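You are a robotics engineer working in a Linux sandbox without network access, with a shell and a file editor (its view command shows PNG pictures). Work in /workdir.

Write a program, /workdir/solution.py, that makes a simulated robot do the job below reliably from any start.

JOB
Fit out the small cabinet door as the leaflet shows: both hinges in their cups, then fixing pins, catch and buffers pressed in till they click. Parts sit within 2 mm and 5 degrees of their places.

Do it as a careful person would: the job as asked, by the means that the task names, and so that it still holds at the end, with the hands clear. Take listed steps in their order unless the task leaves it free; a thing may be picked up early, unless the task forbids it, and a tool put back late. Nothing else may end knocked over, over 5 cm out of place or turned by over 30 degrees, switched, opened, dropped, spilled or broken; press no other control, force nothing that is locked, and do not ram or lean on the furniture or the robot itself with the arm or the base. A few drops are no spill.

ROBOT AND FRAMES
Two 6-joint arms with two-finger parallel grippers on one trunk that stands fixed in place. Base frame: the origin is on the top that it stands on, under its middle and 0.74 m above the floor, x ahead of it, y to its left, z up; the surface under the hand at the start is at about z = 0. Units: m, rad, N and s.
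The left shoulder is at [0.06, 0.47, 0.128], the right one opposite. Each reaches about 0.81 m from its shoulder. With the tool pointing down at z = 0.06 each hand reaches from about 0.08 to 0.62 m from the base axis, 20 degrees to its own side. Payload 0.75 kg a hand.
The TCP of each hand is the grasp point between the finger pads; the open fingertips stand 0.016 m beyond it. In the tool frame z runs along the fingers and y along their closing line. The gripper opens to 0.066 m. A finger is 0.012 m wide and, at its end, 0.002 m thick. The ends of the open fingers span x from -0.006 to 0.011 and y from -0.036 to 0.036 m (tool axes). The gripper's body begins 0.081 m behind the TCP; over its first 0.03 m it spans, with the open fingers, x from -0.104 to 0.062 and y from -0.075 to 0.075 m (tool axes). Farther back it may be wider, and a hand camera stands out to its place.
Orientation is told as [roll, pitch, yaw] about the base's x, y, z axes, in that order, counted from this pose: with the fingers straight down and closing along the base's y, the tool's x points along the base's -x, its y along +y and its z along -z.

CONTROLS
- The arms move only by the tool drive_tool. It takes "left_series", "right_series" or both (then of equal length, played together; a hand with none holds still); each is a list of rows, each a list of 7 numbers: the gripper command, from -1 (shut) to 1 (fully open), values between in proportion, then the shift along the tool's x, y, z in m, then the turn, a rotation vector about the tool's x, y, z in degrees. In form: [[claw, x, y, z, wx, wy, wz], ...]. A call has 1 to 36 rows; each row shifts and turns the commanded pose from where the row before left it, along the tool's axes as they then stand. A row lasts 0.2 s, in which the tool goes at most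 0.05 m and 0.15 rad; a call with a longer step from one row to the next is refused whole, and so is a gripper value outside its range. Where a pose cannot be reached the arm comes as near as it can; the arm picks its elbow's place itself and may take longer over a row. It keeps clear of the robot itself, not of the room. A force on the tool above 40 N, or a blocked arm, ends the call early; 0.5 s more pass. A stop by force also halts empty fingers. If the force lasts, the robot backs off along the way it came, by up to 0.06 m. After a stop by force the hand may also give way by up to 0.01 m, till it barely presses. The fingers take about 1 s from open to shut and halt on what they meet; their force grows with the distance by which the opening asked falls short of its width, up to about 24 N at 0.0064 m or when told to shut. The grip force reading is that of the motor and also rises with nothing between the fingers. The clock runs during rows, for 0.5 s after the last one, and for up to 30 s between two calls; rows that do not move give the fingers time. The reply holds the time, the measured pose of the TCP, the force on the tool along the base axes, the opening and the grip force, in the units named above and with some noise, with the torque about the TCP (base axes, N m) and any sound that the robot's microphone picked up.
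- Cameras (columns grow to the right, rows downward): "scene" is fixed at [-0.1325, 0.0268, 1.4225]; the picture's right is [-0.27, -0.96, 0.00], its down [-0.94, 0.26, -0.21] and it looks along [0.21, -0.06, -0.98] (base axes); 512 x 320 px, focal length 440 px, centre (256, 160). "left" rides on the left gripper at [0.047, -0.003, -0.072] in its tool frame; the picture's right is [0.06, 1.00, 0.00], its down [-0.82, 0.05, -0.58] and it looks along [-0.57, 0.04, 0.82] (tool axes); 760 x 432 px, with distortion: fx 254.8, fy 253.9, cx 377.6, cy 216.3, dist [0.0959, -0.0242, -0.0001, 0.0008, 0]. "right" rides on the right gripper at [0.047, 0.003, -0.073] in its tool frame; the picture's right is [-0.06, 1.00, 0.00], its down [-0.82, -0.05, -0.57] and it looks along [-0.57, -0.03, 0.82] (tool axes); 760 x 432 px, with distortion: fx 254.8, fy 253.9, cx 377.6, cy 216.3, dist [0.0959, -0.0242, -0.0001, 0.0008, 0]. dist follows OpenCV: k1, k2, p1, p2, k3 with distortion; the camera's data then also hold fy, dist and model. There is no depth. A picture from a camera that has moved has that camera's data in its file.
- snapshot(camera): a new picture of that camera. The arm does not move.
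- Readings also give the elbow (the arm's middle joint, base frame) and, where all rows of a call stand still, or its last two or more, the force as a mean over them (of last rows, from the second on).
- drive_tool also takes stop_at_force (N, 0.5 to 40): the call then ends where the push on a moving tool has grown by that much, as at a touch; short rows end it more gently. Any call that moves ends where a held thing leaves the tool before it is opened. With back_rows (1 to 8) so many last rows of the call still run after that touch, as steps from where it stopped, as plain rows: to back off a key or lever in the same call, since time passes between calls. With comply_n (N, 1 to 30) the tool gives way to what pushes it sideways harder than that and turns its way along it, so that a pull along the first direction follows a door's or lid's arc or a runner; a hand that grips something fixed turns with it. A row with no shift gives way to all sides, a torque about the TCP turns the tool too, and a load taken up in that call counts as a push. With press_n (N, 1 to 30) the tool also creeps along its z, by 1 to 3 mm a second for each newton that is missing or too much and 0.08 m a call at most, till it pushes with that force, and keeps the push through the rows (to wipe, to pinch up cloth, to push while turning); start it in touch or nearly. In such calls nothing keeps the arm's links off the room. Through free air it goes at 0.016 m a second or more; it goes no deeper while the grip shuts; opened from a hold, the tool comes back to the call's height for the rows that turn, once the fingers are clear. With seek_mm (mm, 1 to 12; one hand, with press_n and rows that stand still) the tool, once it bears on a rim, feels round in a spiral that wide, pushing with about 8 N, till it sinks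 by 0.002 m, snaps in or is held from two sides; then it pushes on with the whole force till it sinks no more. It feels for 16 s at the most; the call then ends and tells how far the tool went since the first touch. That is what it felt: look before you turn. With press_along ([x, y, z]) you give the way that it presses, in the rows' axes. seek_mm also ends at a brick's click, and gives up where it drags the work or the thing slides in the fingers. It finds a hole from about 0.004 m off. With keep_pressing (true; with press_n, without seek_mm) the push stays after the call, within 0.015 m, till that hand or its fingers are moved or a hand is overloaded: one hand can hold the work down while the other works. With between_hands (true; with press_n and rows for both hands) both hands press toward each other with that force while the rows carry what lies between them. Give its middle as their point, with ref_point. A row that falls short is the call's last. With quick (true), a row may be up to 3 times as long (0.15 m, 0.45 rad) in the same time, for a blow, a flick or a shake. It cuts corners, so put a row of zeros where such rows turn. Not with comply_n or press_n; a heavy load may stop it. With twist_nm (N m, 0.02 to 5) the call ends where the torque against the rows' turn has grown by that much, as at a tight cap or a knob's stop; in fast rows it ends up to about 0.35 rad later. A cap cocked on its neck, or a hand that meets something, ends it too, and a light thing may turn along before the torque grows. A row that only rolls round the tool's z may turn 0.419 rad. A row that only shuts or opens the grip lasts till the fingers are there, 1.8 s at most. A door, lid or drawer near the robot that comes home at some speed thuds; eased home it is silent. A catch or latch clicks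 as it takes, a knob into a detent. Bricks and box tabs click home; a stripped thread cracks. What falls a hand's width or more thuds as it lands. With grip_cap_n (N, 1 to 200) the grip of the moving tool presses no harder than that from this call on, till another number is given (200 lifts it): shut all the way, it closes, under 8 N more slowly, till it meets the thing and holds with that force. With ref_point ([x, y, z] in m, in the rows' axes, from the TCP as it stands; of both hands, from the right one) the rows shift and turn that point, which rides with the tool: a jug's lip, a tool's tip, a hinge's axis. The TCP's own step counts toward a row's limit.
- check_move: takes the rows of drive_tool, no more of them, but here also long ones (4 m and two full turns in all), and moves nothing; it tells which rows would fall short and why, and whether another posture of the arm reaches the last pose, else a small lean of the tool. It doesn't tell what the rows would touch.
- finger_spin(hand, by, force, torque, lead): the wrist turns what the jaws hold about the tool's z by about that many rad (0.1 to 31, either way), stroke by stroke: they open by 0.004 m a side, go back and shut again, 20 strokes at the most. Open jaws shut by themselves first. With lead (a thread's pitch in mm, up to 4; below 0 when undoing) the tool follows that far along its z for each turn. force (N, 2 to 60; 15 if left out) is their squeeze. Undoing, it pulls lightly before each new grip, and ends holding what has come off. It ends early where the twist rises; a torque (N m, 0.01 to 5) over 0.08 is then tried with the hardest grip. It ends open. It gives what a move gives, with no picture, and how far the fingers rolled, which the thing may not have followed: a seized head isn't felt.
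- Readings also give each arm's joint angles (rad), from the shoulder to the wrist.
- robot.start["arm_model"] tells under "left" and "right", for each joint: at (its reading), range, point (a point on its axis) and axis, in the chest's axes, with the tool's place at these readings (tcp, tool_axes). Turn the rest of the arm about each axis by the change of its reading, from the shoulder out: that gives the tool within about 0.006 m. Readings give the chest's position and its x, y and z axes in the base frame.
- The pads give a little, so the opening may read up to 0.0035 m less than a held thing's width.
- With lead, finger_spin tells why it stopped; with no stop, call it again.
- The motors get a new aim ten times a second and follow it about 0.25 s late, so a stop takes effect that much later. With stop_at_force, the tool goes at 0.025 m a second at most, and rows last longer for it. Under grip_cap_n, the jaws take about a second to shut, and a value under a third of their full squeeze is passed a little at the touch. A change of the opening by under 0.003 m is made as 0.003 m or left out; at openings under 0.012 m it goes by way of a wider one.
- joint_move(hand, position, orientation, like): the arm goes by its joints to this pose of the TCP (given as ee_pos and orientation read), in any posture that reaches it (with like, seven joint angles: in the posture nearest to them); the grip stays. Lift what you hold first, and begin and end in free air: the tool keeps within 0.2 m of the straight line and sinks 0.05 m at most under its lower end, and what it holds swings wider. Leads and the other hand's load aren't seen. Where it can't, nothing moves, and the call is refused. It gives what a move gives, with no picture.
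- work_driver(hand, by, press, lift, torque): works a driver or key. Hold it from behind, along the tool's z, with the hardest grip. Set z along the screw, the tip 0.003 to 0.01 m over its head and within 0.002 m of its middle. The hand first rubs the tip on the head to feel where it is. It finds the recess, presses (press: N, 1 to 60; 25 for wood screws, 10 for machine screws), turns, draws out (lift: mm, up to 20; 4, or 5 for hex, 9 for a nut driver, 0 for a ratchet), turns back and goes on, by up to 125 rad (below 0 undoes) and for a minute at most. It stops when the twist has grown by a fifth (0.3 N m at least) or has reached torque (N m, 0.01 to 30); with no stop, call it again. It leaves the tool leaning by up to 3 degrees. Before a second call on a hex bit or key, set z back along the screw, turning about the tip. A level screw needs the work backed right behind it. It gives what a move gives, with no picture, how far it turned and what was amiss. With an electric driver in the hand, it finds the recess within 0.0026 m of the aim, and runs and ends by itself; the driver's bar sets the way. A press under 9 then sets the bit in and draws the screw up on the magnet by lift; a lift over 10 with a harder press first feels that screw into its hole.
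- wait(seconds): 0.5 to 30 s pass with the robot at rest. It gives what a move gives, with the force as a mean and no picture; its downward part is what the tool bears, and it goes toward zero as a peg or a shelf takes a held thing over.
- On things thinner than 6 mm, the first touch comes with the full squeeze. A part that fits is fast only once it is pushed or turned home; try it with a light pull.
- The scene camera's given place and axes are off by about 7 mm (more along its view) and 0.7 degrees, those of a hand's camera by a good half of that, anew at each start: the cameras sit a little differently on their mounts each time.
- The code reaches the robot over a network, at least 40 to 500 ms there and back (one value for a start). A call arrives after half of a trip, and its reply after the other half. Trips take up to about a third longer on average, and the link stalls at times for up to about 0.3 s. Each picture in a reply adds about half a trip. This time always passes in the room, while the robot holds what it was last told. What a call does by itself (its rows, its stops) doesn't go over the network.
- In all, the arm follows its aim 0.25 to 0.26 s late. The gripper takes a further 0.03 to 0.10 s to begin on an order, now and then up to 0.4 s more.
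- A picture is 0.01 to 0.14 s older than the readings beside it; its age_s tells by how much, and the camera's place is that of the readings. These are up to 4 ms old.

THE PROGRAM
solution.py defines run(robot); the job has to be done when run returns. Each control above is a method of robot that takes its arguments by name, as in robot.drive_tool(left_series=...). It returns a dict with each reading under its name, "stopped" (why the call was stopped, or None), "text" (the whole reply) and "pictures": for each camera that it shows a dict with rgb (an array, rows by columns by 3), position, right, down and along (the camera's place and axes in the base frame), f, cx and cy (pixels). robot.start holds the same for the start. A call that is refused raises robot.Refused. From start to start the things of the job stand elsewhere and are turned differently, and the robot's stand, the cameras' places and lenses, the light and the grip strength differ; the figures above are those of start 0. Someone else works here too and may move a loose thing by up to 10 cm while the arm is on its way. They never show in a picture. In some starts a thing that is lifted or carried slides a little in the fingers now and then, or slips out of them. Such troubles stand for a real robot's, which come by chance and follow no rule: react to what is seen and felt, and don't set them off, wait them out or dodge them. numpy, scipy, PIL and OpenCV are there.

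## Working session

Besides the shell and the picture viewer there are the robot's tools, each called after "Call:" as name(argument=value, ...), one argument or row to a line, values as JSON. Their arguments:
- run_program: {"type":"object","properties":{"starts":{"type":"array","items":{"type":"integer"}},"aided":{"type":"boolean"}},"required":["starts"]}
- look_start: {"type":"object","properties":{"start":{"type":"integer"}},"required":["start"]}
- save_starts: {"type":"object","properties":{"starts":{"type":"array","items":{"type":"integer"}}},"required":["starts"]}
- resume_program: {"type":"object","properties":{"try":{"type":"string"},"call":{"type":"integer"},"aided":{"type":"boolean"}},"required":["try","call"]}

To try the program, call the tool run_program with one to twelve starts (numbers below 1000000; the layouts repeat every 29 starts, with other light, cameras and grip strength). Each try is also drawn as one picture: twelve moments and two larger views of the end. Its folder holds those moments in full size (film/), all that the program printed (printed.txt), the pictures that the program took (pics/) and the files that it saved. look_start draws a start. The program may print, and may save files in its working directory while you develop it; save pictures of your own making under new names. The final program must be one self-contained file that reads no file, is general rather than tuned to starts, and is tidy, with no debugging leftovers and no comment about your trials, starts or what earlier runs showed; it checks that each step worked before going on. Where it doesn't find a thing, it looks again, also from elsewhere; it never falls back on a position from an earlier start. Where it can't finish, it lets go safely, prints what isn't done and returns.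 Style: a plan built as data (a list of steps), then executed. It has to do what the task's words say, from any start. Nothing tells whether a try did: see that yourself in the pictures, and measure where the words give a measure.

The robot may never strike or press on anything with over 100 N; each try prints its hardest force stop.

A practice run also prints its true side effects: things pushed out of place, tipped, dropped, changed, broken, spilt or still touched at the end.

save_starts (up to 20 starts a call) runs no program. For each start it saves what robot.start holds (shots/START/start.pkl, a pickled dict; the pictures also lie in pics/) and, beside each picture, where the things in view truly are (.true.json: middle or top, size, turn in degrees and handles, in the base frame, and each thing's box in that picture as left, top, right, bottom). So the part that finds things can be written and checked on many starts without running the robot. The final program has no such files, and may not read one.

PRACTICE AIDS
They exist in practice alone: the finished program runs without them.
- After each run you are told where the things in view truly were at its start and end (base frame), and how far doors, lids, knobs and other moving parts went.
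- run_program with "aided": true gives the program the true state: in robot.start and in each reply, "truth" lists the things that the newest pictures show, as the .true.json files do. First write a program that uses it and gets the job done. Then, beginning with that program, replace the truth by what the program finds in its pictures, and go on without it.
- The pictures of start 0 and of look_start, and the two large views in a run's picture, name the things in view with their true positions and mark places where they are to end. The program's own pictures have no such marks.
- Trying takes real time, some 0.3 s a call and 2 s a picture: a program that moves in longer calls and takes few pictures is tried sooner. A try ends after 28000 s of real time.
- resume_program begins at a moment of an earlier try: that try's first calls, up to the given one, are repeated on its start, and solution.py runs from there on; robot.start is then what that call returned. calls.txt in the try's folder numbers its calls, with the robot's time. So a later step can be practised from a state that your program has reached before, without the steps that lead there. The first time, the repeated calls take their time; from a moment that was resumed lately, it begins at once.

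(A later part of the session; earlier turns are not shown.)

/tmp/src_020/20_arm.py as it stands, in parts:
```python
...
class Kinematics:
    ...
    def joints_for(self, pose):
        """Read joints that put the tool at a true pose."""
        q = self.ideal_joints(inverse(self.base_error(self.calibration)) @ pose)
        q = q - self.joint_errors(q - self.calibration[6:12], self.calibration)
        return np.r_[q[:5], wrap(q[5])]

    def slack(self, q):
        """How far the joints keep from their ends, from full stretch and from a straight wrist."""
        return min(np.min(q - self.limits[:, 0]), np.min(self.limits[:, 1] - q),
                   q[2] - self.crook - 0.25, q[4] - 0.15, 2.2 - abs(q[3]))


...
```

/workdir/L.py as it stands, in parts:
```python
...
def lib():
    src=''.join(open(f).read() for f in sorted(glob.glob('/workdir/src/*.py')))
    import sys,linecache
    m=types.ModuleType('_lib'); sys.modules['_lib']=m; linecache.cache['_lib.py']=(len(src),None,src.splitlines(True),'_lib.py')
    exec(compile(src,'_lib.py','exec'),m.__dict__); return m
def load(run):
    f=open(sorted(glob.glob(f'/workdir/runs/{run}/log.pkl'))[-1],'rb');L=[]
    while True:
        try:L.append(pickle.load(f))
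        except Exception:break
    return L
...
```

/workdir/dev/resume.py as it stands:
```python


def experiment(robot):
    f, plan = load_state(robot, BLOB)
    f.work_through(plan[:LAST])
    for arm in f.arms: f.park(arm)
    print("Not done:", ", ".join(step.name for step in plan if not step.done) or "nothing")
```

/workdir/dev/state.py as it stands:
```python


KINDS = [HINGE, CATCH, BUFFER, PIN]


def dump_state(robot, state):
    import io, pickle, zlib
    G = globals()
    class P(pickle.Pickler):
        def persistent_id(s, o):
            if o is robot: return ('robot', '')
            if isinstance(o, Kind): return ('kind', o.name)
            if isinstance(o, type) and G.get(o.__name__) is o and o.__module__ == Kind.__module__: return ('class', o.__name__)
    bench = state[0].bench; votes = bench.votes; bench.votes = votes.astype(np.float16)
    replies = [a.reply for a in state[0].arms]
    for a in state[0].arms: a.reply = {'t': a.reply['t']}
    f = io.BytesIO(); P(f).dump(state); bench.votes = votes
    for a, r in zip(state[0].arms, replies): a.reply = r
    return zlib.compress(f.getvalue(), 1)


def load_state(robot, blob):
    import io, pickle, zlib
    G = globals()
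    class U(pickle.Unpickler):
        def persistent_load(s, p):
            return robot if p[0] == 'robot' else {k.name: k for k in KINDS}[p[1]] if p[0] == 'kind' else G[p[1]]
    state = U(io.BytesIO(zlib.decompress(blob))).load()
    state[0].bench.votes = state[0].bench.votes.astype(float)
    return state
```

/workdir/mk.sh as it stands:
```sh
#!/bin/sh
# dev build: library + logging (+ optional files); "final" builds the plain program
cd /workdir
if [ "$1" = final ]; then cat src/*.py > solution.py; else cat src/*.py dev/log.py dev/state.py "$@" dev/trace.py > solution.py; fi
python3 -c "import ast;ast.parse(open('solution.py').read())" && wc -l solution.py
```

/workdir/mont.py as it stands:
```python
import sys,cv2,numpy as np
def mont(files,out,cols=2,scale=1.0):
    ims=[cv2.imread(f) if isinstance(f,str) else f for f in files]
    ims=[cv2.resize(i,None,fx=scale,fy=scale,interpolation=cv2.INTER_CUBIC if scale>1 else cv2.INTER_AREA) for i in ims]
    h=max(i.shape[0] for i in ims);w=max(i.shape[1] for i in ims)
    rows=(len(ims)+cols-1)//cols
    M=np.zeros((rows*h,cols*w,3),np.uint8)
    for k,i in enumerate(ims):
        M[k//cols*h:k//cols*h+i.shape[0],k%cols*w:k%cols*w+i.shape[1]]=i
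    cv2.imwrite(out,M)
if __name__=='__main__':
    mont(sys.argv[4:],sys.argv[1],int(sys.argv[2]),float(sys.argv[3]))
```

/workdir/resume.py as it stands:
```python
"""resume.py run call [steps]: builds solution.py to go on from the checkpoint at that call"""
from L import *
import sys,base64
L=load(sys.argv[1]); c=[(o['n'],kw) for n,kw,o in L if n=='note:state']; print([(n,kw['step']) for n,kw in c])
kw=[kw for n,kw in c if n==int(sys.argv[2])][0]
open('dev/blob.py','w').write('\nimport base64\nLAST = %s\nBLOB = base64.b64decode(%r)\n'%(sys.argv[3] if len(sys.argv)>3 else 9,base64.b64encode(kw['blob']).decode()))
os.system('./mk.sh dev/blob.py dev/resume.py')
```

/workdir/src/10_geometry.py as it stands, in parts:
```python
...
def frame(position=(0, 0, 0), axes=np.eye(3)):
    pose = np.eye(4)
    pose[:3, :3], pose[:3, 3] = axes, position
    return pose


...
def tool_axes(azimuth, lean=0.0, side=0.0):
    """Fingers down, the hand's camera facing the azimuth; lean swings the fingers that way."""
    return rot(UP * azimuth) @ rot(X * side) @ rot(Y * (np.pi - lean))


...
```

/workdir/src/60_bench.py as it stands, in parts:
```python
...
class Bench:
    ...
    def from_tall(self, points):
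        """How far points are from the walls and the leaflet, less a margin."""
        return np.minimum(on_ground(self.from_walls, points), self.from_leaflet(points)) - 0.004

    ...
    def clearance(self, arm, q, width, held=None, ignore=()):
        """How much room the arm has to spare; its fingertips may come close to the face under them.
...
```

```bash
cd /workdir && cat dev/trace.py | head -90; awk '$1>=545' runs/024_start1027/trace.txt | cut -c1-220 | head -90
```

```text
def _install():
    import functools, time, traceback
    G = globals(); ctx = dict(robot=None, depth=0, fitter=None, stack=[])
    out = open('trace.txt', 'w')
    def now():
        f = ctx['fitter']
        return max(a.reply['t'] for a in f.arms) if f and hasattr(f, 'arms') else 0
    def say(*a):
        print(f"{ctx['robot'].n:4d} {now():6.0f} " + ' ' * ctx['depth'], *a, file=out); out.flush()
    import signal, faulthandler
    def bark(*a): raise RuntimeError('watchdog')
    def watch():
        try: signal.signal(signal.SIGVTALRM, bark); signal.setitimer(signal.ITIMER_VIRTUAL, 400)
        except ValueError: pass
    def mm(v): return '[' + ' '.join(f'{x * 1000:.1f}' for x in v) + ']'
    def show(x):
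        if isinstance(x, Part): return f"{x.kind.name}@{mm(x.place)} m{x.match:.2f} yaw{bearing(x.pose[:3, 1]) / DEG - 90:.0f} zx{np.round(x.pose[2, :3], 2).tolist()}"
        if isinstance(x, Hold): return f"hold({x.arm.side} {x.grip.centre} w{x.grip.width} f{x.flip} l{x.lean / DEG:.0f} g{x.gap * 1000:.1f})"
        if isinstance(x, Arm): return f"{x.side}{mm(x.pose[:3, 3])} w{x.width * 1000:.1f} F{x.force.round(1).tolist()}"
        if isinstance(x, (Step, Kind)): return x.name
        if isinstance(x, (list, tuple)): return f"<{len(x)}:{show(x[0]) if len(x) else ''}{' ' + show(x[1]) if isinstance(x, tuple) and len(x) > 1 else ''}>"
        if isinstance(x, np.ndarray): return mm(x[:3, 3]) + f" az{bearing(-x[:3, 0]) / DEG:.0f} t{np.arccos(min(1, abs(x[2, 2]))) / DEG:.0f}" if x.shape == (4, 4) else mm(x) if x.shape == (3,) else 'arr'
        if isinstance(x, float): return f'{x:.4f}'
        return '' if x is None or callable(x) or isinstance(x, View) else str(x)
    def traced(cls, name, brief=False):
        f = getattr(cls, name)
        @functools.wraps(f)
        def g(self, *a, **k):
            head = f"{name}({', '.join(map(show, a))})"
            if not brief: say(head)
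            ctx['depth'] += 1; ctx['stack'].append(name); t0 = time.time()
            try: r = f(self, *a, **k)
            except Trouble as e:
                ctx['depth'] -= 1; ctx['stack'].pop(); say('!!', head if brief else name, e); raise
            ctx['depth'] -= 1; ctx['stack'].pop()
            extra = show(a[0]) if a and isinstance(a[0], Arm) and cls is not Planner else show(self) if cls is Arm else f'{time.time() - t0:.1f}s' if cls is Planner else ''
            if brief or r is not None: say(head if brief else name, '->', show(r), extra)
            return r
        setattr(cls, name, g)
    for n in 'calibrate survey inspect measure pick drag lay_down stage insert press fit recover check seen_in_hole'.split():
        if hasattr(Fitter, n): traced(Fitter, n)
    for n in 'lower look_in_hand let_go touch_down'.split(): traced(Fitter, n, True)
    for n in 'fetchings fitting_holds direct_holds spots pressings draggings way_out'.split(): traced(Planner, n, True)
    traced(Arm, 'settle', True); traced(Arm, 'push', True)
    work = Fitter.work_through
    def new_work(self, plan): ctx['plan'] = plan; return work(self, plan)
    Fitter.work_through = new_work
    inner = Fitter.fit
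    def saving_fit(self, step, plan):
        if 'plan' in ctx: ctx['robot'].note('state', blob=dump_state(ctx['robot'], (self, ctx['plan'])), step=step.name)
        return inner(self, step, plan)
    Fitter.fit = saving_fit
    init = Eyes.__init__
    def new_init(self, robot): ctx['fitter'] = self; init(self, robot)
    Eyes.__init__ = new_init
    look = Eyes.look
    def new_look(self, arm):
        v = look(self, arm); ctx['view'] = ctx['robot'].n; v.n = ctx['robot'].n
        ctx['robot'].note('view', side=arm.side, tag='/'.join(ctx['stack'][-2:]), pose=v.pose, q=v.q, mount=v.mount, width=v.width, white=arm.white, drift=arm.drift,
                          door=self.bench.door, held=arm.held and (arm.held.kind.name, arm.held.pose), fitted=[(p.kind.name, p.pose) for p in self.bench.fitted])
        if 'survey' not in ctx['stack']: say('look', show(arm), 'drift', mm(twist_between(arm.true_pose(arm.q), arm.pose)[:3]))
        return v
    Eyes.look = new_look
    move = Eyes.move
    def new_move(self, arm, tool, *a, **k):
        n = ctx['robot'].n; t0 = time.time(); ok = move(self, arm, tool, *a, **k)
        if not ok: say('no way', arm.side, show(tool), 'refused' if ctx['robot'].n > n else 'route', f'{time.time() - t0:.1f}s')
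        elif ctx['stack'][-1:] not in (['survey'],): say('moved', arm.side, show(tool))
        return ok
    Eyes.move = new_move
    fit = G['fit_part']
    def new_fit(views, kind, pose, *a, **k):
        r = fit(views, kind, pose, *a, **k)
        if not ctx.get('finding'):
            ctx['robot'].note('fit', views=[v.n for v in views], kind=kind.name, before=pose, after=r.pose, match=r.match, tag='/'.join(ctx['stack'][-2:]))
            d = twist_between(pose, r.pose); say('fit', show(r), 'moved', mm(r.place - carry(pose, kind.middle)), np.round(d[3:] / DEG, 1).tolist())
        return r
    G['fit_part'] = new_fit
    find = G['find_parts']
    def new_find(view, *a, **k):
        ctx['finding'] = True; r = find(view, *a, **k); ctx['finding'] = False
        ctx['robot'].note('found', view=view.n, parts=[(p.kind.name, p.pose, p.match) for p in r])
        if 'survey' not in ctx['stack'] and r: say('found', '; '.join(map(show, r)))
        return r
    G['find_parts'] = new_find
    survey = Fitter.survey
    def new_survey(self):
        survey(self); b = self.bench
 546    887     moved right [219.1 -450.6 39.3] az-46 t0
 547    887     look right[219.8 -450.7 38.8] w25.5 F[2.3, 0.6, 0.3] drift [0.0 0.0 0.0]
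 547    887     fit pin@[221.8 -453.3 6.1] m0.00 yaw-46 zx[1.0, 0.0, -0.0] moved [0.0 0.0 0.0] [0.0, 0.0, 0.0]
 547    887    !! pick the pin has moved
 547    887   !! stage the pin has moved
 547    887  !! fit the pin has moved
 547    887  recover()
 550    892   moved right [300.0 -400.0 230.0] az10 t0
 550    892  fit(fixing pin 4, <9:hinge 1>)
 550    892   inspect(pin@[221.8 -453.3 6.1] m0.87 yaw-46 zx[1.0, 0.0, -0.0])
 553    896    moved right [253.2 -450.5 63.7] az6 t12
 554    896    look right[254.2 -449.4 66.3] w65.5 F[-0.9, -0.7, 1.0] drift [0.0 0.0 0.0]
 554    896    found buffer@[243.5 -403.1 7.4] m0.79 yaw35 zx[0.99, 0.01, -0.1]
 554    896    fit pin@[221.9 -453.1 6.1] m0.00 yaw-46 zx[1.0, 0.0, -0.0] moved [0.1 0.2 0.0] [0.0, 0.0, -0.0]
 556    899    moved right [253.2 -450.5 158.7] az6 t12
 557    899    look right[253.6 -450.9 158.0] w65.5 F[1.2, 1.0, -1.9] drift [0.0 0.0 0.0]
 557    899    found buffer@[242.5 -403.3 7.4] m0.93 yaw35 zx[1.0, 0.01, -0.04]; pin@[170.5 -509.5 6.0] m0.82 yaw-74 zx[1.0, 0.0, 0.05]
 557    899    fit pin@[221.8 -453.3 6.1] m0.00 yaw-46 zx[1.0, 0.0, -0.0] moved [-0.0 0.0 0.0] [-0.0, -0.0, -0.0]
 559    902    moved right [219.6 -491.7 45.7] az20 t36
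 560    902    look right[222.3 -488.6 44.5] w65.5 F[1.6, 0.5, 1.9] drift [0.0 0.0 0.0]
 560    902    found pin@[171.3 -509.7 6.0] m0.71 yaw-69 zx[1.0, -0.01, -0.05]
 560    902    fit pin@[171.2 -509.6 6.0] m0.66 yaw-74 zx[1.0, 0.0, 0.09] moved [0.8 -0.1 0.0] [2.0, 0.6, -0.1]
 560    902    measure(pin@[171.3 -509.7 6.0] m0.71 yaw-69 zx[1.0, -0.01, -0.05], )
 562    906     moved right [201.0 -499.1 63.6] az20 t12
 563    906     look right[199.5 -500.1 64.5] w65.5 F[3.4, 0.9, -1.2] drift [0.0 0.0 0.0]
 563    906     fit pin@[171.1 -509.9 5.6] m0.81 yaw-71 zx[0.99, 0.1, -0.05] moved [-0.1 -0.2 -0.4] [2.1, -5.7, -2.0]
 563    906     fit pin@[171.1 -509.9 5.6] m0.81 yaw-71 zx[1.0, 0.06, -0.05] moved [-0.1 -0.2 -0.4] [-1.3, -4.3, -2.1]
 563    906     fit pin@[171.0 -508.7 -0.3] m0.41 yaw-252 zx[0.96, 0.18, -0.21] moved [-0.3 1.0 -6.3] [8.3, 13.6, -3.9]
 563    906     fit pin@[172.2 -507.6 8.0] m0.34 yaw-70 zx[-0.26, 0.05, -0.97] moved [1.0 2.0 -3.3] [-13.1, -7.7, -0.9]
 563    906     fit pin@[172.4 -507.7 8.5] m0.38 yaw-252 zx[0.26, -0.04, -0.97] moved [1.1 2.0 -2.8] [-13.3, -7.1, -2.5]
 563    906     fit pin@[171.2 -509.8 6.0] m0.77 yaw-72 zx[1.0, 0.0, -0.0] moved [0.1 0.1 -0.0] [-0.0, -0.0, -0.2]
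 563    906    measure -> pin@[171.2 -509.8 6.0] m0.77 yaw-72 zx[1.0, 0.0, -0.0] 
 563    906   inspect -> pin@[171.2 -509.8 6.0] m0.77 yaw-72 zx[1.0, 0.0, -0.0] 
 563    906   fitting_holds(pin@[171.2 -509.8 6.0] m0.77 yaw-72 zx[1.0, 0.0, -0.0], [350.2 -42.9 20.5] az179 t0) -> <4:<2:0.9534 hold(left (0, 0, 5.5) w12 f1 l52 g6.5)>> 0.2s
 563    906   direct_holds(pin@[171.2 -509.8 6.0] m0.77 yaw-72 zx[1.0, 0.0, -0.0], <4:<2:0.9534 hold(left (0, 0, 5.5) w12 f1 l52 g6.5)>>) -> <0:> 0.0s
 563    906   stage(pin@[171.2 -509.8 6.0] m0.77 yaw-72 zx[1.0, 0.0, -0.0], <4:<2:0.9534 hold(left (0, 0, 5.5) w12 f1 l52 g6.5)>>)
 563    906    fetchings(pin@[171.2 -509.8 6.0] m0.77 yaw-72 zx[1.0, 0.0, -0.0]) -> <1:<2:0.0075 hold(right (0, 0, -9.5) w6 f-1 l0 g4.0)>> 4.9s
 563    906    spots(pin@[171.2 -509.8 6.0] m0.77 yaw-72 zx[1.0, 0.0, -0.0], <4:<2:0.9534 hold(left (0, 0, 5.5) w12 f1 l52 g6.5)>>) -> <216:<2:1.0683 [270.2 23.8 24.0] az74 t90>> 1.1s
 563    906    pick(pin@[171.2 -509.8 6.0] m0.77 yaw-72 zx[1.0, 0.0, -0.0], <1:hold(right (0, 0, -9.5) w6 f-1 l0 g4.0)>)
 563    906     no way right [176.7 -513.5 41.2] az108 t24 route 0.6s
 563    906    !! pick no hand gets at the pin
 563    906   !! stage no hand gets at the pin
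 563    906  !! fit no hand gets at the pin
 563    906  recover()
 566    915   moved right [300.0 -400.0 230.0] az10 t0
 566    915  fit(fixing pin 4, <9:hinge 1>)
 566    915   inspect(pin@[171.2 -509.8 6.0] m0.77 yaw-72 zx[1.0, 0.0, -0.0])
 568    918    moved right [220.3 -492.0 45.7] az20 t36
 569    918    look right[220.2 -492.9 45.6] w65.5 F[0.7, -0.1, 1.5] drift [0.0 0.0 0.0]
 569    918    found pin@[171.1 -510.0 6.3] m0.81 yaw-70 zx[1.0, 0.0, -0.05]
 569    918    fit pin@[171.1 -510.0 6.2] m0.80 yaw-70 zx[1.0, -0.0, -0.04] moved [-0.0 -0.2 0.2] [-2.3, -0.7, 1.3]
 569    918    measure(pin@[171.1 -510.0 6.3] m0.81 yaw-70 zx[1.0, 0.0, -0.05], )
 571    922     moved right [200.9 -499.5 63.8] az20 t12
 572    922     look right[198.8 -497.0 62.7] w65.5 F[3.8, 0.1, 0.2] drift [0.0 0.0 0.0]
 572    922     fit pin@[171.1 -509.9 6.2] m0.80 yaw-72 zx[1.0, 0.03, -0.04] moved [-0.1 0.0 -0.1] [1.2, -0.9, -1.4]
 572    922     fit pin@[171.1 -510.0 6.2] m0.79 yaw-71 zx[1.0, 0.08, -0.05] moved [-0.1 0.0 0.2] [-1.0, -5.3, -1.2]
 572    922     fit pin@[171.0 -507.1 7.2] m0.36 yaw-66 zx[-0.17, 0.02, -0.99] moved [-0.2 2.9 -4.1] [-8.6, -4.8, 3.9]
 572    922     fit pin@[171.0 -509.9 6.0] m0.80 yaw-72 zx[1.0, 0.0, -0.0] moved [-0.0 0.0 0.0] [-0.0, -0.0, -0.5]
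 572    922    measure -> pin@[171.0 -509.9 6.0] m0.80 yaw-72 zx[1.0, 0.0, -0.0] 
 572    922   inspect -> pin@[171.0 -509.9 6.0] m0.80 yaw-72 zx[1.0, 0.0, -0.0] 
 572    922   fitting_holds(pin@[171.0 -509.9 6.0] m0.80 yaw-72 zx[1.0, 0.0, -0.0], [350.2 -42.9 20.5] az179 t0) -> <4:<2:0.9534 hold(left (0, 0, 5.5) w12 f1 l52 g6.5)>> 0.2s
 572    922   direct_holds(pin@[171.0 -509.9 6.0] m0.80 yaw-72 zx[1.0, 0.0, -0.0], <4:<2:0.9534 hold(left (0, 0, 5.5) w12 f1 l52 g6.5)>>) -> <0:> 0.0s
 572    922   stage(pin@[171.0 -509.9 6.0] m0.80 yaw-72 zx[1.0, 0.0, -0.0], <4:<2:0.9534 hold(left (0, 0, 5.5) w12 f1 l52 g6.5)>>)
 572    922    fetchings(pin@[171.0 -509.9 6.0] m0.80 yaw-72 zx[1.0, 0.0, -0.0]) -> <1:<2:0.0073 hold(right (0, 0, -9.5) w6 f-1 l0 g4.0)>> 4.6s
 572    922    spots(pin@[171.0 -509.9 6.0] m0.80 yaw-72 zx[1.0, 0.0, -0.0], <4:<2:0.9534 hold(left (0, 0, 5.5) w12 f1 l52 g6.5)>>) -> <216:<2:1.0683 [270.2 23.8 24.0] az74 t90>> 0.6s
 572    922    pick(pin@[171.0 -509.9 6.0] m0.80 yaw-72 zx[1.0, 0.0, -0.0], <1:hold(right (0, 0, -9.5) w6 f-1 l0 g4.0)>)
 574    928     no way right [176.5 -513.6 41.3] az108 t24 refused 2.3s
 574    928    !! pick no hand gets at the pin
 574    928   !! stage no hand gets at the pin
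 574    928  !! fit no hand gets at the pin
 574    928  recover()
 577    932   moved right [300.0 -400.0 230.0] az10 t0
 577    932  fit(fixing pin 4, <9:hinge 1>)
 577    932   inspect(pin@[171.0 -509.9 6.0] m0.80 yaw-72 zx[1.0, 0.0, -0.0])
 580    936    moved right [220.2 -492.2 45.8] az20 t36
 581    936    look right[220.4 -491.1 44.3] w66.1 F[0.6, 0.2, 2.0] drift [0.0 0.0 0.0]
 581    936    found pin@[171.1 -509.6 6.0] m0.78 yaw-70 zx[1.0, 0.0, -0.03]
 581    936    fit pin@[171.0 -509.6 5.9] m0.80 yaw-72 zx[1.0, 0.01, -0.02] moved [0.0 0.3 -0.1] [-0.6, -0.8, 0.7]
 581    936    measure(pin@[171.1 -509.6 6.0] m0.78 yaw-70 zx[1.0, 0.0, -0.03], )
 583    940     moved right [200.8 -499.1 63.5] az20 t12
 584    940     look right[201.3 -499.7 63.5] w66.1 F[3.0, 0.5, -0.1] drift [0.0 0.0 0.0]
 584    940     fit pin@[171.2 -509.8 6.2] m0.78 yaw-71 zx[0.99, 0.12, -0.05] moved [0.1 -0.2 0.2] [1.5, -6.4, -0.4]
 584    940     fit pin@[171.2 -509.8 6.2] m0.77 yaw-71 zx[1.0, 0.08, -0.05] moved [0.1 -0.1 0.2] [-1.2, -5.3, -0.4]
 584    940     fit pin@[172.6 -508.0 10.5] m0.32 yaw-73 zx[-0.14, -0.01, -0.99] moved [1.5 1.6 -0.8] [-8.1, -1.9, -2.8]
 584    940     fit pin@[171.1 -509.7 6.0] m0.76 yaw-72 zx[1.0, 0.0, -0.0] moved [-0.1 0.1 0.0] [-0.1, -0.0, -0.7]
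 584    940    measure -> pin@[171.1 -509.7 6.0] m0.76 yaw-72 zx[1.0, 0.0, -0.0] 
 584    940   inspect -> pin@[171.1 -509.7 6.0] m0.76 yaw-72 zx[1.0, 0.0, -0.0] 
 584    940   fitting_holds(pin@[171.1 -509.7 6.0] m0.76 yaw-72 zx[1.0, 0.0, -0.0], [350.2 -42.9 20.5] az179 t0) -> <4:<2:0.9534 hold(left (0, 0, 5.5) w12 f1 l52 g6.5)>> 0.2s
 584    940   direct_holds(pin@[171.1 -509.7 6.0] m0.76 yaw-72 zx[1.0, 0.0, -0.0], <4:<2:0.9534 hold(left (0, 0, 5.5) w12 f1 l52 g6.5)>>) -> <0:> 0.0s
 584    940   stage(pin@[171.1 -509.7 6.0] m0.76 yaw-72 zx[1.0, 0.0, -0.0], <4:<2:0.9534 hold(left (0, 0, 5.5) w12 f1 l52 g6.5)>>)
```

```bash
cd /workdir && grep -n "drag\|no way" runs/024_start1027/trace.txt | awk -F: '$1>0' | cut -c1-200 | tail -22; ls runs/024_start1027/pics | sed -n '1,3p'; cat an33.py | head -30; python3 an33.py 024_start1027 557 560 563
```

```text
724: 892   1318    drag(pin@[171.2 -509.7 6.0] m0.80 yaw-72 zx[1.0, -0.0, -0.0])
726: 892   1318     draggings(pin@[171.2 -509.7 6.0] m0.80 yaw-72 zx[1.0, -0.0, -0.0]) -> <6:<3:0.2510 right[200.2 -498.7 63.9] w66.1 F[3.2, 1.0, -0.1]>> 0.5s
727: 894   1325     no way right [175.6 -500.3 48.7] az90 t24 refused 2.3s
728: 895   1325     no way right [173.2 -496.3 49.8] az115 t27 refused 0.6s
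729: 896   1325     no way right [176.3 -503.6 50.2] az-80 t33 refused 1.4s
730: 896   1325     no way right [175.1 -499.4 50.2] az110 t33 route 0.1s
742: 910   1351    drag -> pin@[193.2 -509.7 6.0] m0.80 yaw-72 zx[1.0, -0.0, -0.0] 
761: 917   1361    drag(pin@[169.4 -510.1 6.0] m0.69 yaw-74 zx[1.0, -0.0, 0.0])
763: 917   1361     draggings(pin@[169.4 -510.1 6.0] m0.69 yaw-74 zx[1.0, -0.0, 0.0]) -> <5:<3:0.2582 right[199.9 -499.6 62.6] w66.1 F[3.2, 0.2, 0.4]>> 0.6s
764: 917   1361     no way right [174.1 -500.5 48.6] az90 t24 route 0.6s
765: 919   1368     no way right [174.7 -503.9 50.1] az-80 t33 refused 2.9s
766: 920   1368     no way right [171.6 -496.6 49.7] az115 t27 refused 0.6s
767: 920   1368     no way right [173.6 -499.6 50.1] az110 t33 route 0.2s
768: 920   1368     no way right [170.6 -505.7 51.3] az-115 t27 route 0.1s
769: 920   1368    !! drag no hand gets at the pin
800:1000   1454    drag(pin@[169.4 -510.0 6.0] m0.70 yaw-73 zx[1.0, 0.0, -0.0])
802:1000   1454     draggings(pin@[169.4 -510.0 6.0] m0.70 yaw-73 zx[1.0, 0.0, -0.0]) -> <4:<3:0.2378 right[199.0 -501.3 64.2] w65.8 F[3.2, 0.6, -0.5]>> 0.6s
803:1000   1454     no way right [173.9 -500.5 48.6] az90 t24 route 0.3s
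804:1000   1454     no way right [173.4 -499.6 50.1] az110 t33 route 0.2s
805:1002   1462     no way right [174.6 -503.8 50.1] az-80 t33 refused 3.1s
806:1003   1462     no way right [171.4 -496.5 49.7] az115 t27 refused 0.9s
807:1003   1462    !! drag no hand gets at the pin
000_left.json
000_left.png
000_right.json
from L import *
import sys
S=lib(); L=load(sys.argv[1]); TV=tviews(L,S); ims=[]
for n in map(int,sys.argv[2:]):
    v=tview(TV,n,S); im=bgr(v)[40:400,140:620].copy(); cv2.putText(im,str(n),(3,14),0,0.5,(0,160,0)); ims.append(im)
mont(ims,'v/m.png',3)
```

View /workdir/v/m.png

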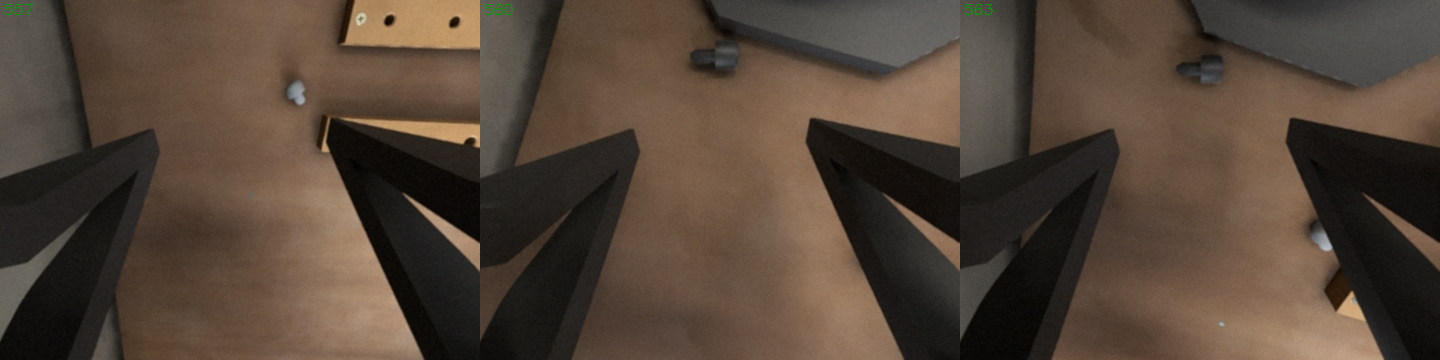

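```bash
cd /workdir && sed -n 727,742p runs/024_start1027/trace.txt | cut -c1-200; python3 - <<'E'
from L import *
L=load('024_start1027')
for n,kw,o in L:
    if n=='check_move' and 570<o['n']<900 and 'short' in o['text']: print(o['n'],o['text'][:600]); print()
E
```

```text
 894   1325     no way right [175.6 -500.3 48.7] az90 t24 refused 2.3s
 895   1325     no way right [173.2 -496.3 49.8] az115 t27 refused 0.6s
 896   1325     no way right [176.3 -503.6 50.2] az-80 t33 refused 1.4s
 896   1325     no way right [175.1 -499.4 50.2] az110 t33 route 0.1s
 898   1333     moved right [172.4 -496.9 50.2] az140 t33
 898   1333     way_out(pin@[171.2 -509.7 6.0] m0.80 yaw-72 zx[1.0, -0.0, -0.0]) -> [22.0 0.0 0.0] 0.0s
 899   1334      drive 5 False right[173.3 -498.2 50.3] w8.8 F[-2.1, 0.1, 0.6] ["right hand out of reach, approached as far as the arm can: row 1 (row 1: the arm would meet the robot's body; short by 
 900   1335      drive 5 False right[173.4 -498.2 50.3] w8.8 F[0.2, 0.0, 0.7] ["right hand out of reach, approached as far as the arm can: row 1 (row 1: the arm would meet the robot's body; short by 0
 901   1336      drive 5 False right[173.5 -498.2 50.3] w8.8 F[-1.7, -0.6, -0.2] ["right hand out of reach, approached as far as the arm can: row 1 (row 1: the arm would meet the robot's body; short b
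 902   1337      drive 5 False right[173.5 -498.3 50.2] w8.8 F[-1.2, 1.4, 1.9] ["right hand out of reach, approached as far as the arm can: row 1 (row 1: the arm would meet the robot's body; short by 
 902   1337     settle([172.4 -496.9 32.2] az140 t33, [3.0 0.0 16.0]) -> 0.0128 right[173.5 -498.3 50.2] w8.8 F[-1.2, 1.4, 1.9]
 903   1338      drive 14 False right[173.5 -498.3 50.2] w8.8 F[-1.1, 0.7, 1.0] ["right hand out of reach, approached as far as the arm can: row 1 (row 1: the arm would meet the robot's body; short by
 904   1339      drive 14 False right[173.5 -498.3 50.1] w8.8 F[-1.6, 0.8, 1.2] ["right hand out of reach, approached as far as the arm can: row 1 (row 1: the arm would meet the robot's body; short by
 906   1344     lower(right[173.5 -498.3 50.2] w8.8 F[-1.2, 1.4, 1.9], [172.4 -496.9 26.2] az140 t33, 0.0020) -> 0.0050 right[174.1 -497.4 31.2] w8.8 F[0.2, 0.0, 2.2]
 908   1347     lower(right[174.1 -497.4 31.2] w8.8 F[0.2, 0.0, 2.2], [172.4 -496.9 25.0] az140 t33, 0.0020) -> 0.0009 right[175.2 -498.0 25.8] w9.1 F[1.1, 0.5, 8.2]
 910   1351    drag -> pin@[193.2 -509.7 6.0] m0.80 yaw-72 zx[1.0, -0.0, -0.0] Traceback (most recent call last):
  File "<stdin>", line 4, in <module>
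KeyError: 'n'
```

```bash
cd /workdir && cat L.py | head -50; cat src/10_geometry.py | sed -n 1,118p | grep -n "def tool_axes" -A6; python3 - <<'E'
from L import *
L=load('024_start1027')
k=0
for n,kw,o in L:
    if n=='check_move' and 'short' in o['text']:
        k+=1
        if k>3: print(o['text'][:420]); print()
    if k>9: break
E
```

```text
import pickle,glob,cv2,numpy as np,runpy,types,os
np.set_printoptions(precision=2,suppress=True,linewidth=200)
from mont import mont
def lib():
    src=''.join(open(f).read() for f in sorted(glob.glob('/workdir/src/*.py')))
    import sys,linecache
    m=types.ModuleType('_lib'); sys.modules['_lib']=m; linecache.cache['_lib.py']=(len(src),None,src.splitlines(True),'_lib.py')
    exec(compile(src,'_lib.py','exec'),m.__dict__); return m
def load(run):
    f=open(sorted(glob.glob(f'/workdir/runs/{run}/log.pkl'))[-1],'rb');L=[]
    while True:
        try:L.append(pickle.load(f))
        except Exception:break
    return L
def pic(p): return dict(p,rgb=cv2.imdecode(p['rgb'],1))
def views(L,S):
    out=[]
    for n,kw,o in L:
        if n=='snapshot': last=(o['pictures'][kw['camera']],o.get('truth'))
        if n=='note:view':
            v=S.View(pic(last[0]),kw['pose'],kw['q'],kw['mount'],kw['width']);v.tag=kw['tag'];v.side=kw['side'];v.truth=last[1];v.n=o['n'];v.kw=kw;out.append(v)
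    return out
def bgr(v): return np.ascontiguousarray(np.clip(v.rgb,0,255).astype(np.uint8)[:,:,::-1])
RUNS9=[0,2,3,5,6,7,9,10,11,13,15,18]
def door_of(L): return [kw['door'] for n,kw,o in L if n=='note:sight'][0]
def all_truth(L):
    seen={}
    for n,kw,o in L:
        for t in o.get('truth') or []: seen[(t['name'],tuple(t['centre']))]=t
    return list(seen.values())
def to_world(L,S):
    d=[t for t in all_truth(L) if t['name']=='small cabinet door'][0]
    return door_of(L)@S.inverse(S.frame([*d['centre'][:2],0.018]))
def crop(im,c,h,s):
    M=np.array([[s,0,s*(h-c[0])],[0,s,s*(h-c[1])]],float)
    return cv2.warpAffine(im,M,(int(2*h*s),int(2*h*s)),flags=cv2.INTER_CUBIC)
def whiten(L,V,S):
    door=door_of(L); g=np.array([[x,y,0] for x in np.linspace(-.07,.05,7) for y in np.linspace(-.1,.1,9)])
    for side in ('left','right'):
        w=[]
        for v in V:
            if v.side==side and v.tag=='cal':
                p=v.project(S.carry(door,g)); c=S.sample(v.rgb,p); w+=list(c[(p[:,1]<165)&(c.min(1)>100)&(c.max(1)<250)])
        w=np.array(w); w=np.median(w/w.mean(1,keepdims=True),0)
        for v in V:
            if v.side==side: v.rgb=(v.rgb/w).astype(np.float32)
    return V
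def data(r,S):
    out,door,T=pickle.load(open(f'/workdir/v/d{r}.pkl','rb')); V=[]
    for o in out:
84:def tool_axes(azimuth, lean=0.0, side=0.0):
85-    """Fingers down, the hand's camera facing the azimuth; lean swings the fingers that way."""
86-    return rot(UP * azimuth) @ rot(X * side) @ rot(Y * (np.pi - lean))
87-
88-
89-def gradient(function, size, step=1e-5):
90-    """A vector function's value at zero and its Jacobian there."""
right hand would fall short: row 24 (row 24: the arm would meet the robot's body; short by 0.004 m and 0.052 rad; no clear posture reaches the last pose from here; it does with the tool turned by [-0.192, 0.157, 0.087] rad about the base axes)

right hand would fall short: row 14, 15, 16, 17 (row 14: the arm would meet the robot's body; short by 0.001 m and 0.087 rad; no clear posture reaches the last pose from here; it does with the tool turned by [-0.087, 0.244, -0.017] rad about the base axes)

right hand would fall short: row 14, 15, 16, 17 (row 14: the arm would meet the robot's body; short by 0.001 m and 0.087 rad; no clear posture reaches the last pose from here; it does with the tool turned by [-0.087, 0.244, -0.017] rad about the base axes)

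right hand would fall short: row 15 (row 15: the arm would meet the robot's body; short by 0.022 m and 0.0 rad; no clear posture reaches the last pose from here; it does with the tool turned by [-0.017, 0.262, -0.017] rad about the base axes)

right hand would fall short: row 18, 19, 20 (row 18: the arm would meet the robot's body; short by 0.003 m and 0.087 rad; no clear posture reaches the last pose from here)

right hand would fall short: row 22 (row 22: the arm would meet the robot's body; short by 0.017 m and 0.0 rad; no clear posture reaches the last pose from here; it does with the tool turned by [-0.052, 0.227, -0.105] rad about the base axes)

right hand would fall short: row 22 (row 22: the arm would meet the robot's body; short by 0.019 m and 0.0 rad; no clear posture reaches the last pose from here; it does with the tool turned by [-0.052, 0.227, -0.105] rad about the base axes)
```

```bash
cd /workdir && cat > st.py <<'E'
from L import *
def state(S,r,call=None):
    if not hasattr(S,'load_state'): exec(open('/workdir/dev/state.py').read(),S.__dict__)
    L=load(r); c=[(o['n'],kw['blob']) for n,kw,o in L if n=='note:state']
    return S.load_state(None,[b for n,b in c if call is None or n==call][0])
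E
python3 - <<'E'
from st import *
import itertools
S=lib(); f,plan=state(S,'024_start1027',566); b=f.bench
p=[p for p in b.loose if p.kind is S.PIN][0]; print(p.place, [(q.kind.name,(q.place*1000).round()) for q in b.loose])
arm=f.arms[1]; print(arm.limits, arm.shoulder, arm.upper,arm.fore,arm.hand, arm.crook); print(arm.calibration[:12]*1000)
out=[]
for az,le,si in itertools.product(range(0,360,15),range(-60,61,10),range(-50,51,10)):
    axes=S.tool_axes(az*S.DEG,le*S.DEG,si*S.DEG)
    tool=S.frame(p.place-axes@np.array([3,0,12])*S.MM,axes)
    q=arm.joints_for(tool); sl=arm.slack(q)
    if sl>0.02:
        c=b.clearance(arm,q,0.02,ignore=[p]); out.append((c,sl,az,le,si,*q))
out.sort(reverse=True)
for o in out[:25]: print('%.4f %.2f'%o[:2],o[2:5],np.array(o[5:]))
print(len(out),sum(o[0]>0 for o in out))
for y in np.arange(-0.5,-0.7,-0.02): print(round(y,2),[round(float(b.from_tall(np.array([[x,y,0.05]]))[0])*1000) for x in (0.1,0.17,0.25,0.3,0.4)])
E
```

```text
[ 0.17 -0.51  0.01] [('pin', array([ 171., -510.,    6.])), ('buffer', array([ 242., -403.,    7.])), ('buffer', array([ 96., -58.,   7.])), ('catch', array([ 134., -218.,    9.])), ('buffer', array([163., 432.,   8.]))]
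[[-1.32  1.32]
 [-1.76  1.16]
 [ 0.09  3.05]
 [-2.99  2.99]
 [-1.77  2.14]
 [-2.99  2.99]] [ 0.06 -0.47  0.13] 0.3058960117425528 0.30002968186497814 0.19970580862859247 0.19580783675114388
[ -0.93  -1.38  -0.06   7.48  -5.47 -22.3   -5.58   7.86   1.04  42.66  28.39 -28.48]
0.0024 0.39 (0, -20, -10) [ 0.01 -0.2   2.66 -0.25  1.01  0.18]
0.0021 0.02 (195, 30, 0) [-0.02 -0.09  2.59 -0.22  1.12  2.97]
0.0021 0.47 (15, -30, 0) [-0.02 -0.06  2.57 -0.22  1.11 -0.16]
0.0021 0.56 (15, -40, 0) [ 0.02  0.09  2.49 -0.23  1.21 -0.11]
0.0019 0.44 (15, -30, -10) [ 0.13 -0.07  2.6  -0.31  1.1   0.09]
0.0019 0.02 (180, 30, 10) [ 0.   -0.07  2.58 -0.23  1.13 -2.97]
0.0019 0.48 (0, -30, -10) [-0.   -0.04  2.57 -0.23  1.12  0.17]
0.0015 0.02 (180, 40, 10) [-0.01  0.09  2.49 -0.22  1.24 -2.97]
0.0014 0.42 (60, -10, 20) [-0.17 -0.17  2.63 -0.12  1.04 -1.2 ]
0.0013 0.19 (210, 50, -10) [ 0.11  0.22  2.43 -0.28  1.33  2.81]
0.0013 0.23 (225, 50, -10) [ 0.26  0.19  2.49 -0.37  1.29  2.77]
0.0011 0.25 (210, 40, -10) [ 0.04  0.08  2.5  -0.26  1.23  2.74]
0.0010 0.31 (225, 40, -10) [ 0.19  0.05  2.55 -0.34  1.2   2.68]
0.0010 0.34 (210, 30, -10) [-0.04 -0.06  2.57 -0.22  1.13  2.65]
0.0010 0.49 (30, -30, 10) [-0.02 -0.04  2.56 -0.21  1.12 -0.48]
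0.0009 0.04 (210, 40, 0) [ 0.15  0.04  2.55 -0.32  1.2   2.96]
0.0009 0.51 (30, -40, 0) [ 0.16  0.07  2.53 -0.31  1.18 -0.18]
0.0009 0.40 (75, -10, 20) [-0.07 -0.19  2.64 -0.18  1.03 -1.31]
0.0008 0.15 (165, 20, 10) [-0.09 -0.21  2.65 -0.18  1.04 -2.85]
0.0008 0.46 (105, 0, 30) [-0.01 -0.08  2.58 -0.21  1.11 -1.73]
0.0008 0.49 (90, 0, 30) [-0.13 -0.06  2.56 -0.14  1.13 -1.64]
0.0007 0.38 (0, -20, -20) [ 0.19 -0.16  2.66 -0.35  1.04  0.46]
0.0007 0.41 (165, 20, 20) [ 0.08 -0.14  2.64 -0.28  1.08 -2.58]
0.0007 0.43 (345, -20, -20) [ 0.07 -0.12  2.62 -0.28  1.07  0.55]
0.0007 0.44 (150, 20, 20) [-0.04 -0.12  2.6  -0.2   1.1  -2.49]
2306 46
-0.5 [89, 89, 88, 89, 90]
-0.52 [69, 69, 68, 69, 70]
-0.54 [49, 49, 48, 49, 50]
-0.56 [29, 29, 29, 29, 30]
-0.58 [9, 9, 9, 9, 11]
-0.6 [-11, -11, -11, -9, -9]
-0.62 [-31, -31, -31, -29, -29]
-0.64 [-51, -51, -51, -49, -49]
-0.66 [-71, -71, -71, -69, -69]
-0.68 [-91, -91, -91, -89, -89]
```

```bash
cd /workdir && ls runs/024_start1027/ runs/024_start1027/film; python3 - <<'E'
import cv2
a=cv2.imread('runs/024_start1027/pics/000_scene.png'); cv2.imwrite('v/m.png',cv2.resize(a,None,fx=2.2,fy=2.2))
E
```

```text
runs/024_start1027/:
calls.txt
film
film.png
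log.pkl
pics
printed.txt
solution.py
trace.txt

runs/024_start1027/film:
00_0s.png
01_49s.png
02_107s.png
03_150s.png
04_242s.png
05_339s.png
06_526s.png
07_732s.png
08_902s.png
09_1055s.png
10_1297s.png
11_1467s.png
```

View /workdir/runs/024_start1027/film.png

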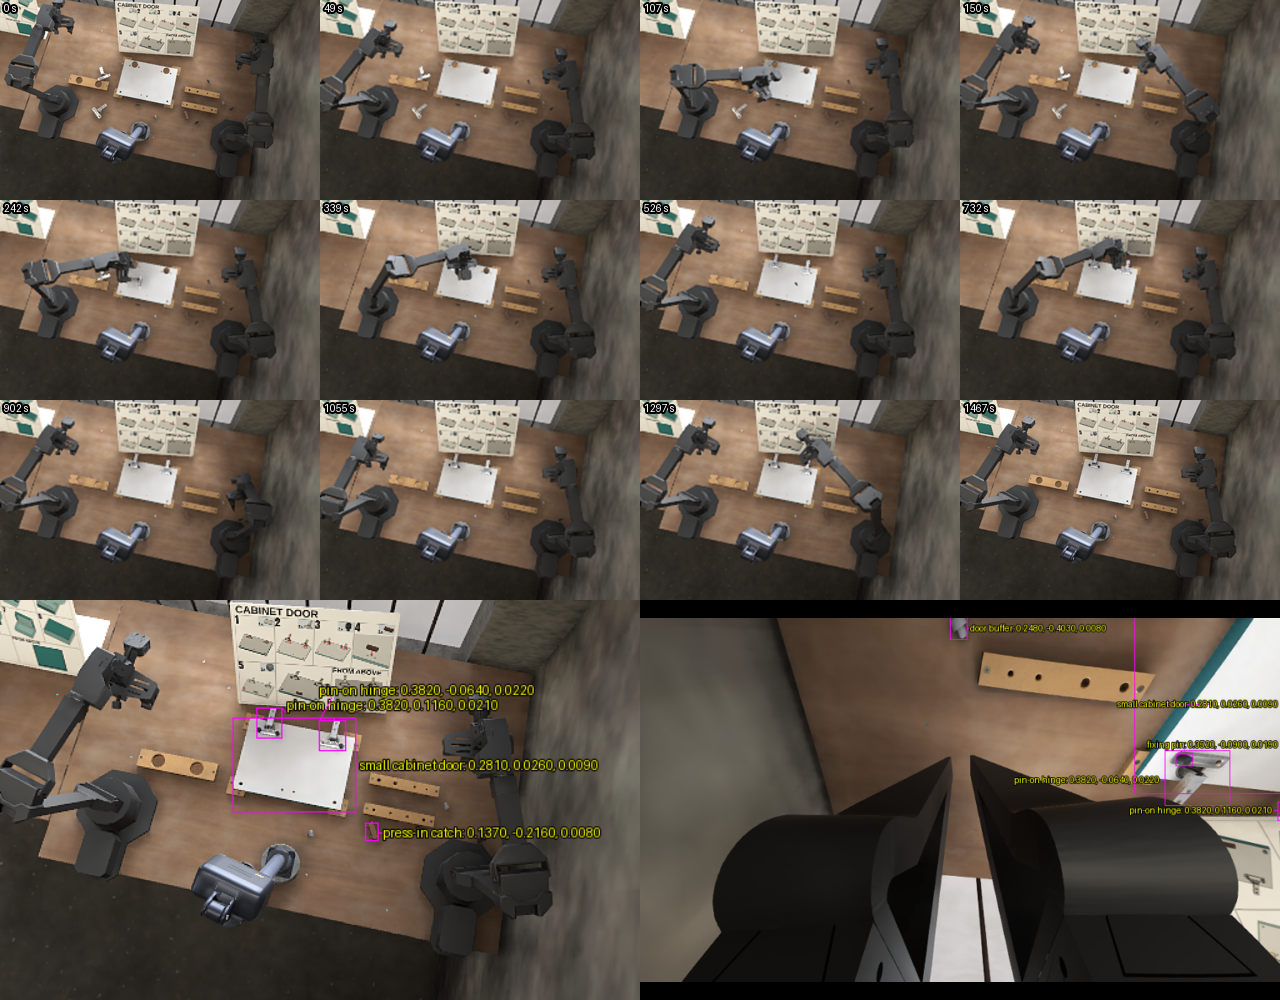

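```bash
cd /workdir && python3 resume.py 024_start1029 652 2>&1 | head -3; awk '$1>=652' runs/024_start1029/trace.txt | grep -v "moved \(left\|right\)\|look " | cut -c1-230 | head -40
```

```text
2119 solution.py
[(110, 'hinge 1'), (203, 'hinge 2'), (286, 'fixing pin 1'), (352, 'fixing pin 1'), (391, 'fixing pin 1'), (494, 'fixing pin 2'), (571, 'fixing pin 3'), (652, 'fixing pin 4'), (665, 'fixing pin 4'), (738, 'fixing pin 4'), (746, 'fixing pin 4'), (754, 'fixing pin 4'), (833, 'fixing pin 4'), (911, 'fixing pin 4'), (983, 'fixing pin 4'), (995, 'fixing pin 4')]
 652    991   press -> 0.0002 
 652    991  fit(fixing pin 4, <9:hinge 1>)
 652    991   inspect(pin@[441.1 98.6 18.2] m0.73 yaw2 zx[0.99, -0.0, -0.17])
 659   1003    found pin@[441.1 77.1 6.2] m0.49 yaw20 zx[1.0, 0.0, 0.02]
 659   1003    fit pin@[441.3 98.5 18.2] m0.23 yaw7 zx[0.99, -0.01, -0.16] moved [0.2 -0.1 -0.0] [-0.5, 0.8, 5.3]
 659   1003    measure(pin@[441.1 77.1 6.2] m0.49 yaw20 zx[1.0, 0.0, 0.02], )
 662   1006     fit pin@[440.9 77.2 6.4] m0.34 yaw17 zx[0.99, -0.11, 0.02] moved [-0.3 0.1 0.2] [-6.2, -2.1, -2.4]
 662   1006     fit pin@[440.8 77.0 6.2] m0.32 yaw18 zx[1.0, 0.03, -0.01] moved [-0.3 -0.1 0.2] [1.6, -0.1, -1.4]
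 662   1006     fit pin@[439.8 79.1 10.1] m0.30 yaw-161 zx[0.98, -0.09, -0.18] moved [-1.3 2.0 4.1] [1.2, 11.8, -0.4]
 662   1006     fit pin@[440.4 75.7 11.5] m0.16 yaw21 zx[-0.01, 0.05, -1.0] moved [-0.7 -1.4 0.2] [2.7, 0.7, 0.8]
 662   1006     fit pin@[440.4 75.7 11.5] m0.16 yaw-159 zx[0.01, -0.05, -1.0] moved [-0.7 -1.4 0.2] [2.7, 0.7, 0.8]
 662   1006     fit pin@[440.9 77.0 6.0] m0.27 yaw19 zx[1.0, 0.0, -0.0] moved [0.0 -0.2 0.0] [0.0, -0.0, 1.3]
 662   1006    !! measure what looked like a pin is none
 662   1006   !! inspect what looked like a pin is none
 662   1006  !! fit what looked like a pin is none
 662   1006  recover()
 665   1014  fit(fixing pin 4, <9:hinge 1>)
 665   1014   survey()
 728   1078     loose buffer@[193.9 -355.8 7.5] m1.00 yaw-212 zx[1.0, -0.03, 0.02]
 728   1078     loose buffer@[272.6 -245.5 7.5] m1.00 yaw-105 zx[1.0, 0.0, 0.01]
 728   1078     loose catch@[303.0 -426.5 8.2] m0.87 yaw-175 zx[1.0, 0.0, 0.08]
 728   1078     loose pin@[442.8 78.7 6.1] m0.77 yaw22 zx[1.0, 0.0, -0.02]
 728   1078     loose pin@[301.6 -173.7 6.0] m0.47 yaw11 zx[1.0, -0.0, -0.01]
 728   1078     loose pin@[159.4 -433.7 6.1] m0.46 yaw-70 zx[1.0, -0.0, -0.01]
 728   1078   inspect(pin@[442.8 78.7 6.1] m0.77 yaw22 zx[1.0, 0.0, -0.02])
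 733   1095    fit pin@[442.1 77.1 6.2] m0.42 yaw22 zx[1.0, 0.0, -0.01] moved [-0.7 -1.6 0.0] [-0.4, 0.9, 0.1]
 736   1097    fit pin@[441.4 77.8 6.1] m0.42 yaw18 zx[1.0, 0.0, -0.01] moved [-1.4 -0.9 0.0] [-0.2, 0.7, -3.9]
 736   1097   !! inspect the pin is not where it was seen
 736   1097  !! fit the pin is not where it was seen
 736   1097  recover()
 738   1105  fit(fixing pin 4, <9:hinge 1>)
 738   1105   inspect(pin@[301.6 -173.7 6.0] m0.47 yaw11 zx[1.0, -0.0, -0.01])
 741   1108    found buffer@[272.8 -244.8 7.5] m0.76 yaw-103 zx[1.0, -0.01, 0.08]
 741   1108    fit pin@[301.0 -175.7 5.9] m0.21 yaw13 zx[1.0, -0.0, 0.0] moved [-0.6 -2.0 -0.2] [-0.2, 0.7, 2.2]
 744   1110    found buffer@[272.7 -244.7 7.5] m1.00 yaw-106 zx[1.0, -0.0, -0.0]
 744   1110    fit pin@[300.0 -175.1 6.0] m0.32 yaw13 zx[1.0, -0.0, -0.01] moved [-1.6 -1.4 -0.1] [-0.0, 0.1, 1.9]
 744   1110   !! inspect the pin is not where it was seen
 744   1110  !! fit the pin is not where it was seen
 744   1110  recover()
 746   1114  fit(fixing pin 4, <9:hinge 1>)
```

```bash
cd /workdir && awk '$1>=652 && $1<=736' runs/024_start1029/trace.txt | grep "look " | cut -c1-100; python3 an33.py 024_start1029 656 659 662 733 736 2>&1 | tail -1; python3 - <<'E'
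from L import *
L=load('024_start1029')
for n,kw,o in L:
    if n=='note:found' and 665<kw['view']<730:
        for k,p,m in kw['parts']:
            if k=='pin': print(kw['view'],(p[:3,3]*1000).round(),round(m,2))
E
```

```text
 659   1003    look left[414.6 85.0 77.6] w66.0 F[0.2, -0.7, 1.3] drift [-0.1 0.1 -0.4]
 662   1006     look left[397.9 44.8 48.2] w66.0 F[-3.0, 6.2, 0.1] drift [-0.1 0.1 -0.1]
 733   1095    look left[410.3 68.3 64.7] w66.0 F[-3.9, 4.3, 0.6] drift [-0.2 0.1 -0.1]
 736   1097    look left[413.2 65.2 159.1] w66.0 F[-0.8, 0.9, -2.6] drift [-0.6 -0.4 -0.0]
KeyError: 656
695 [442.  78.   6.] 0.77
707 [ 159. -433.    6.] 0.46
707 [ 300. -174.    6.] 0.47
```

View /workdir/v/m.png

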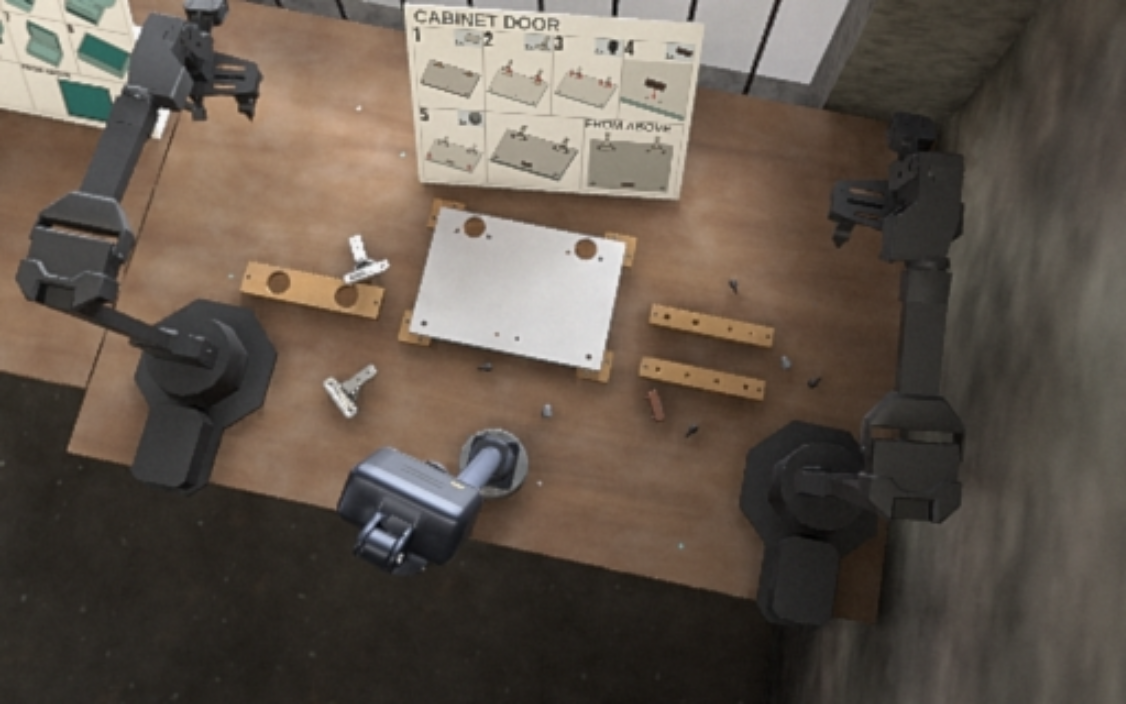

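```bash
cd /workdir && python3 an33.py 024_start1029 659 662 695 733 736 2>&1 | tail -1
```

```text
(no output)
```

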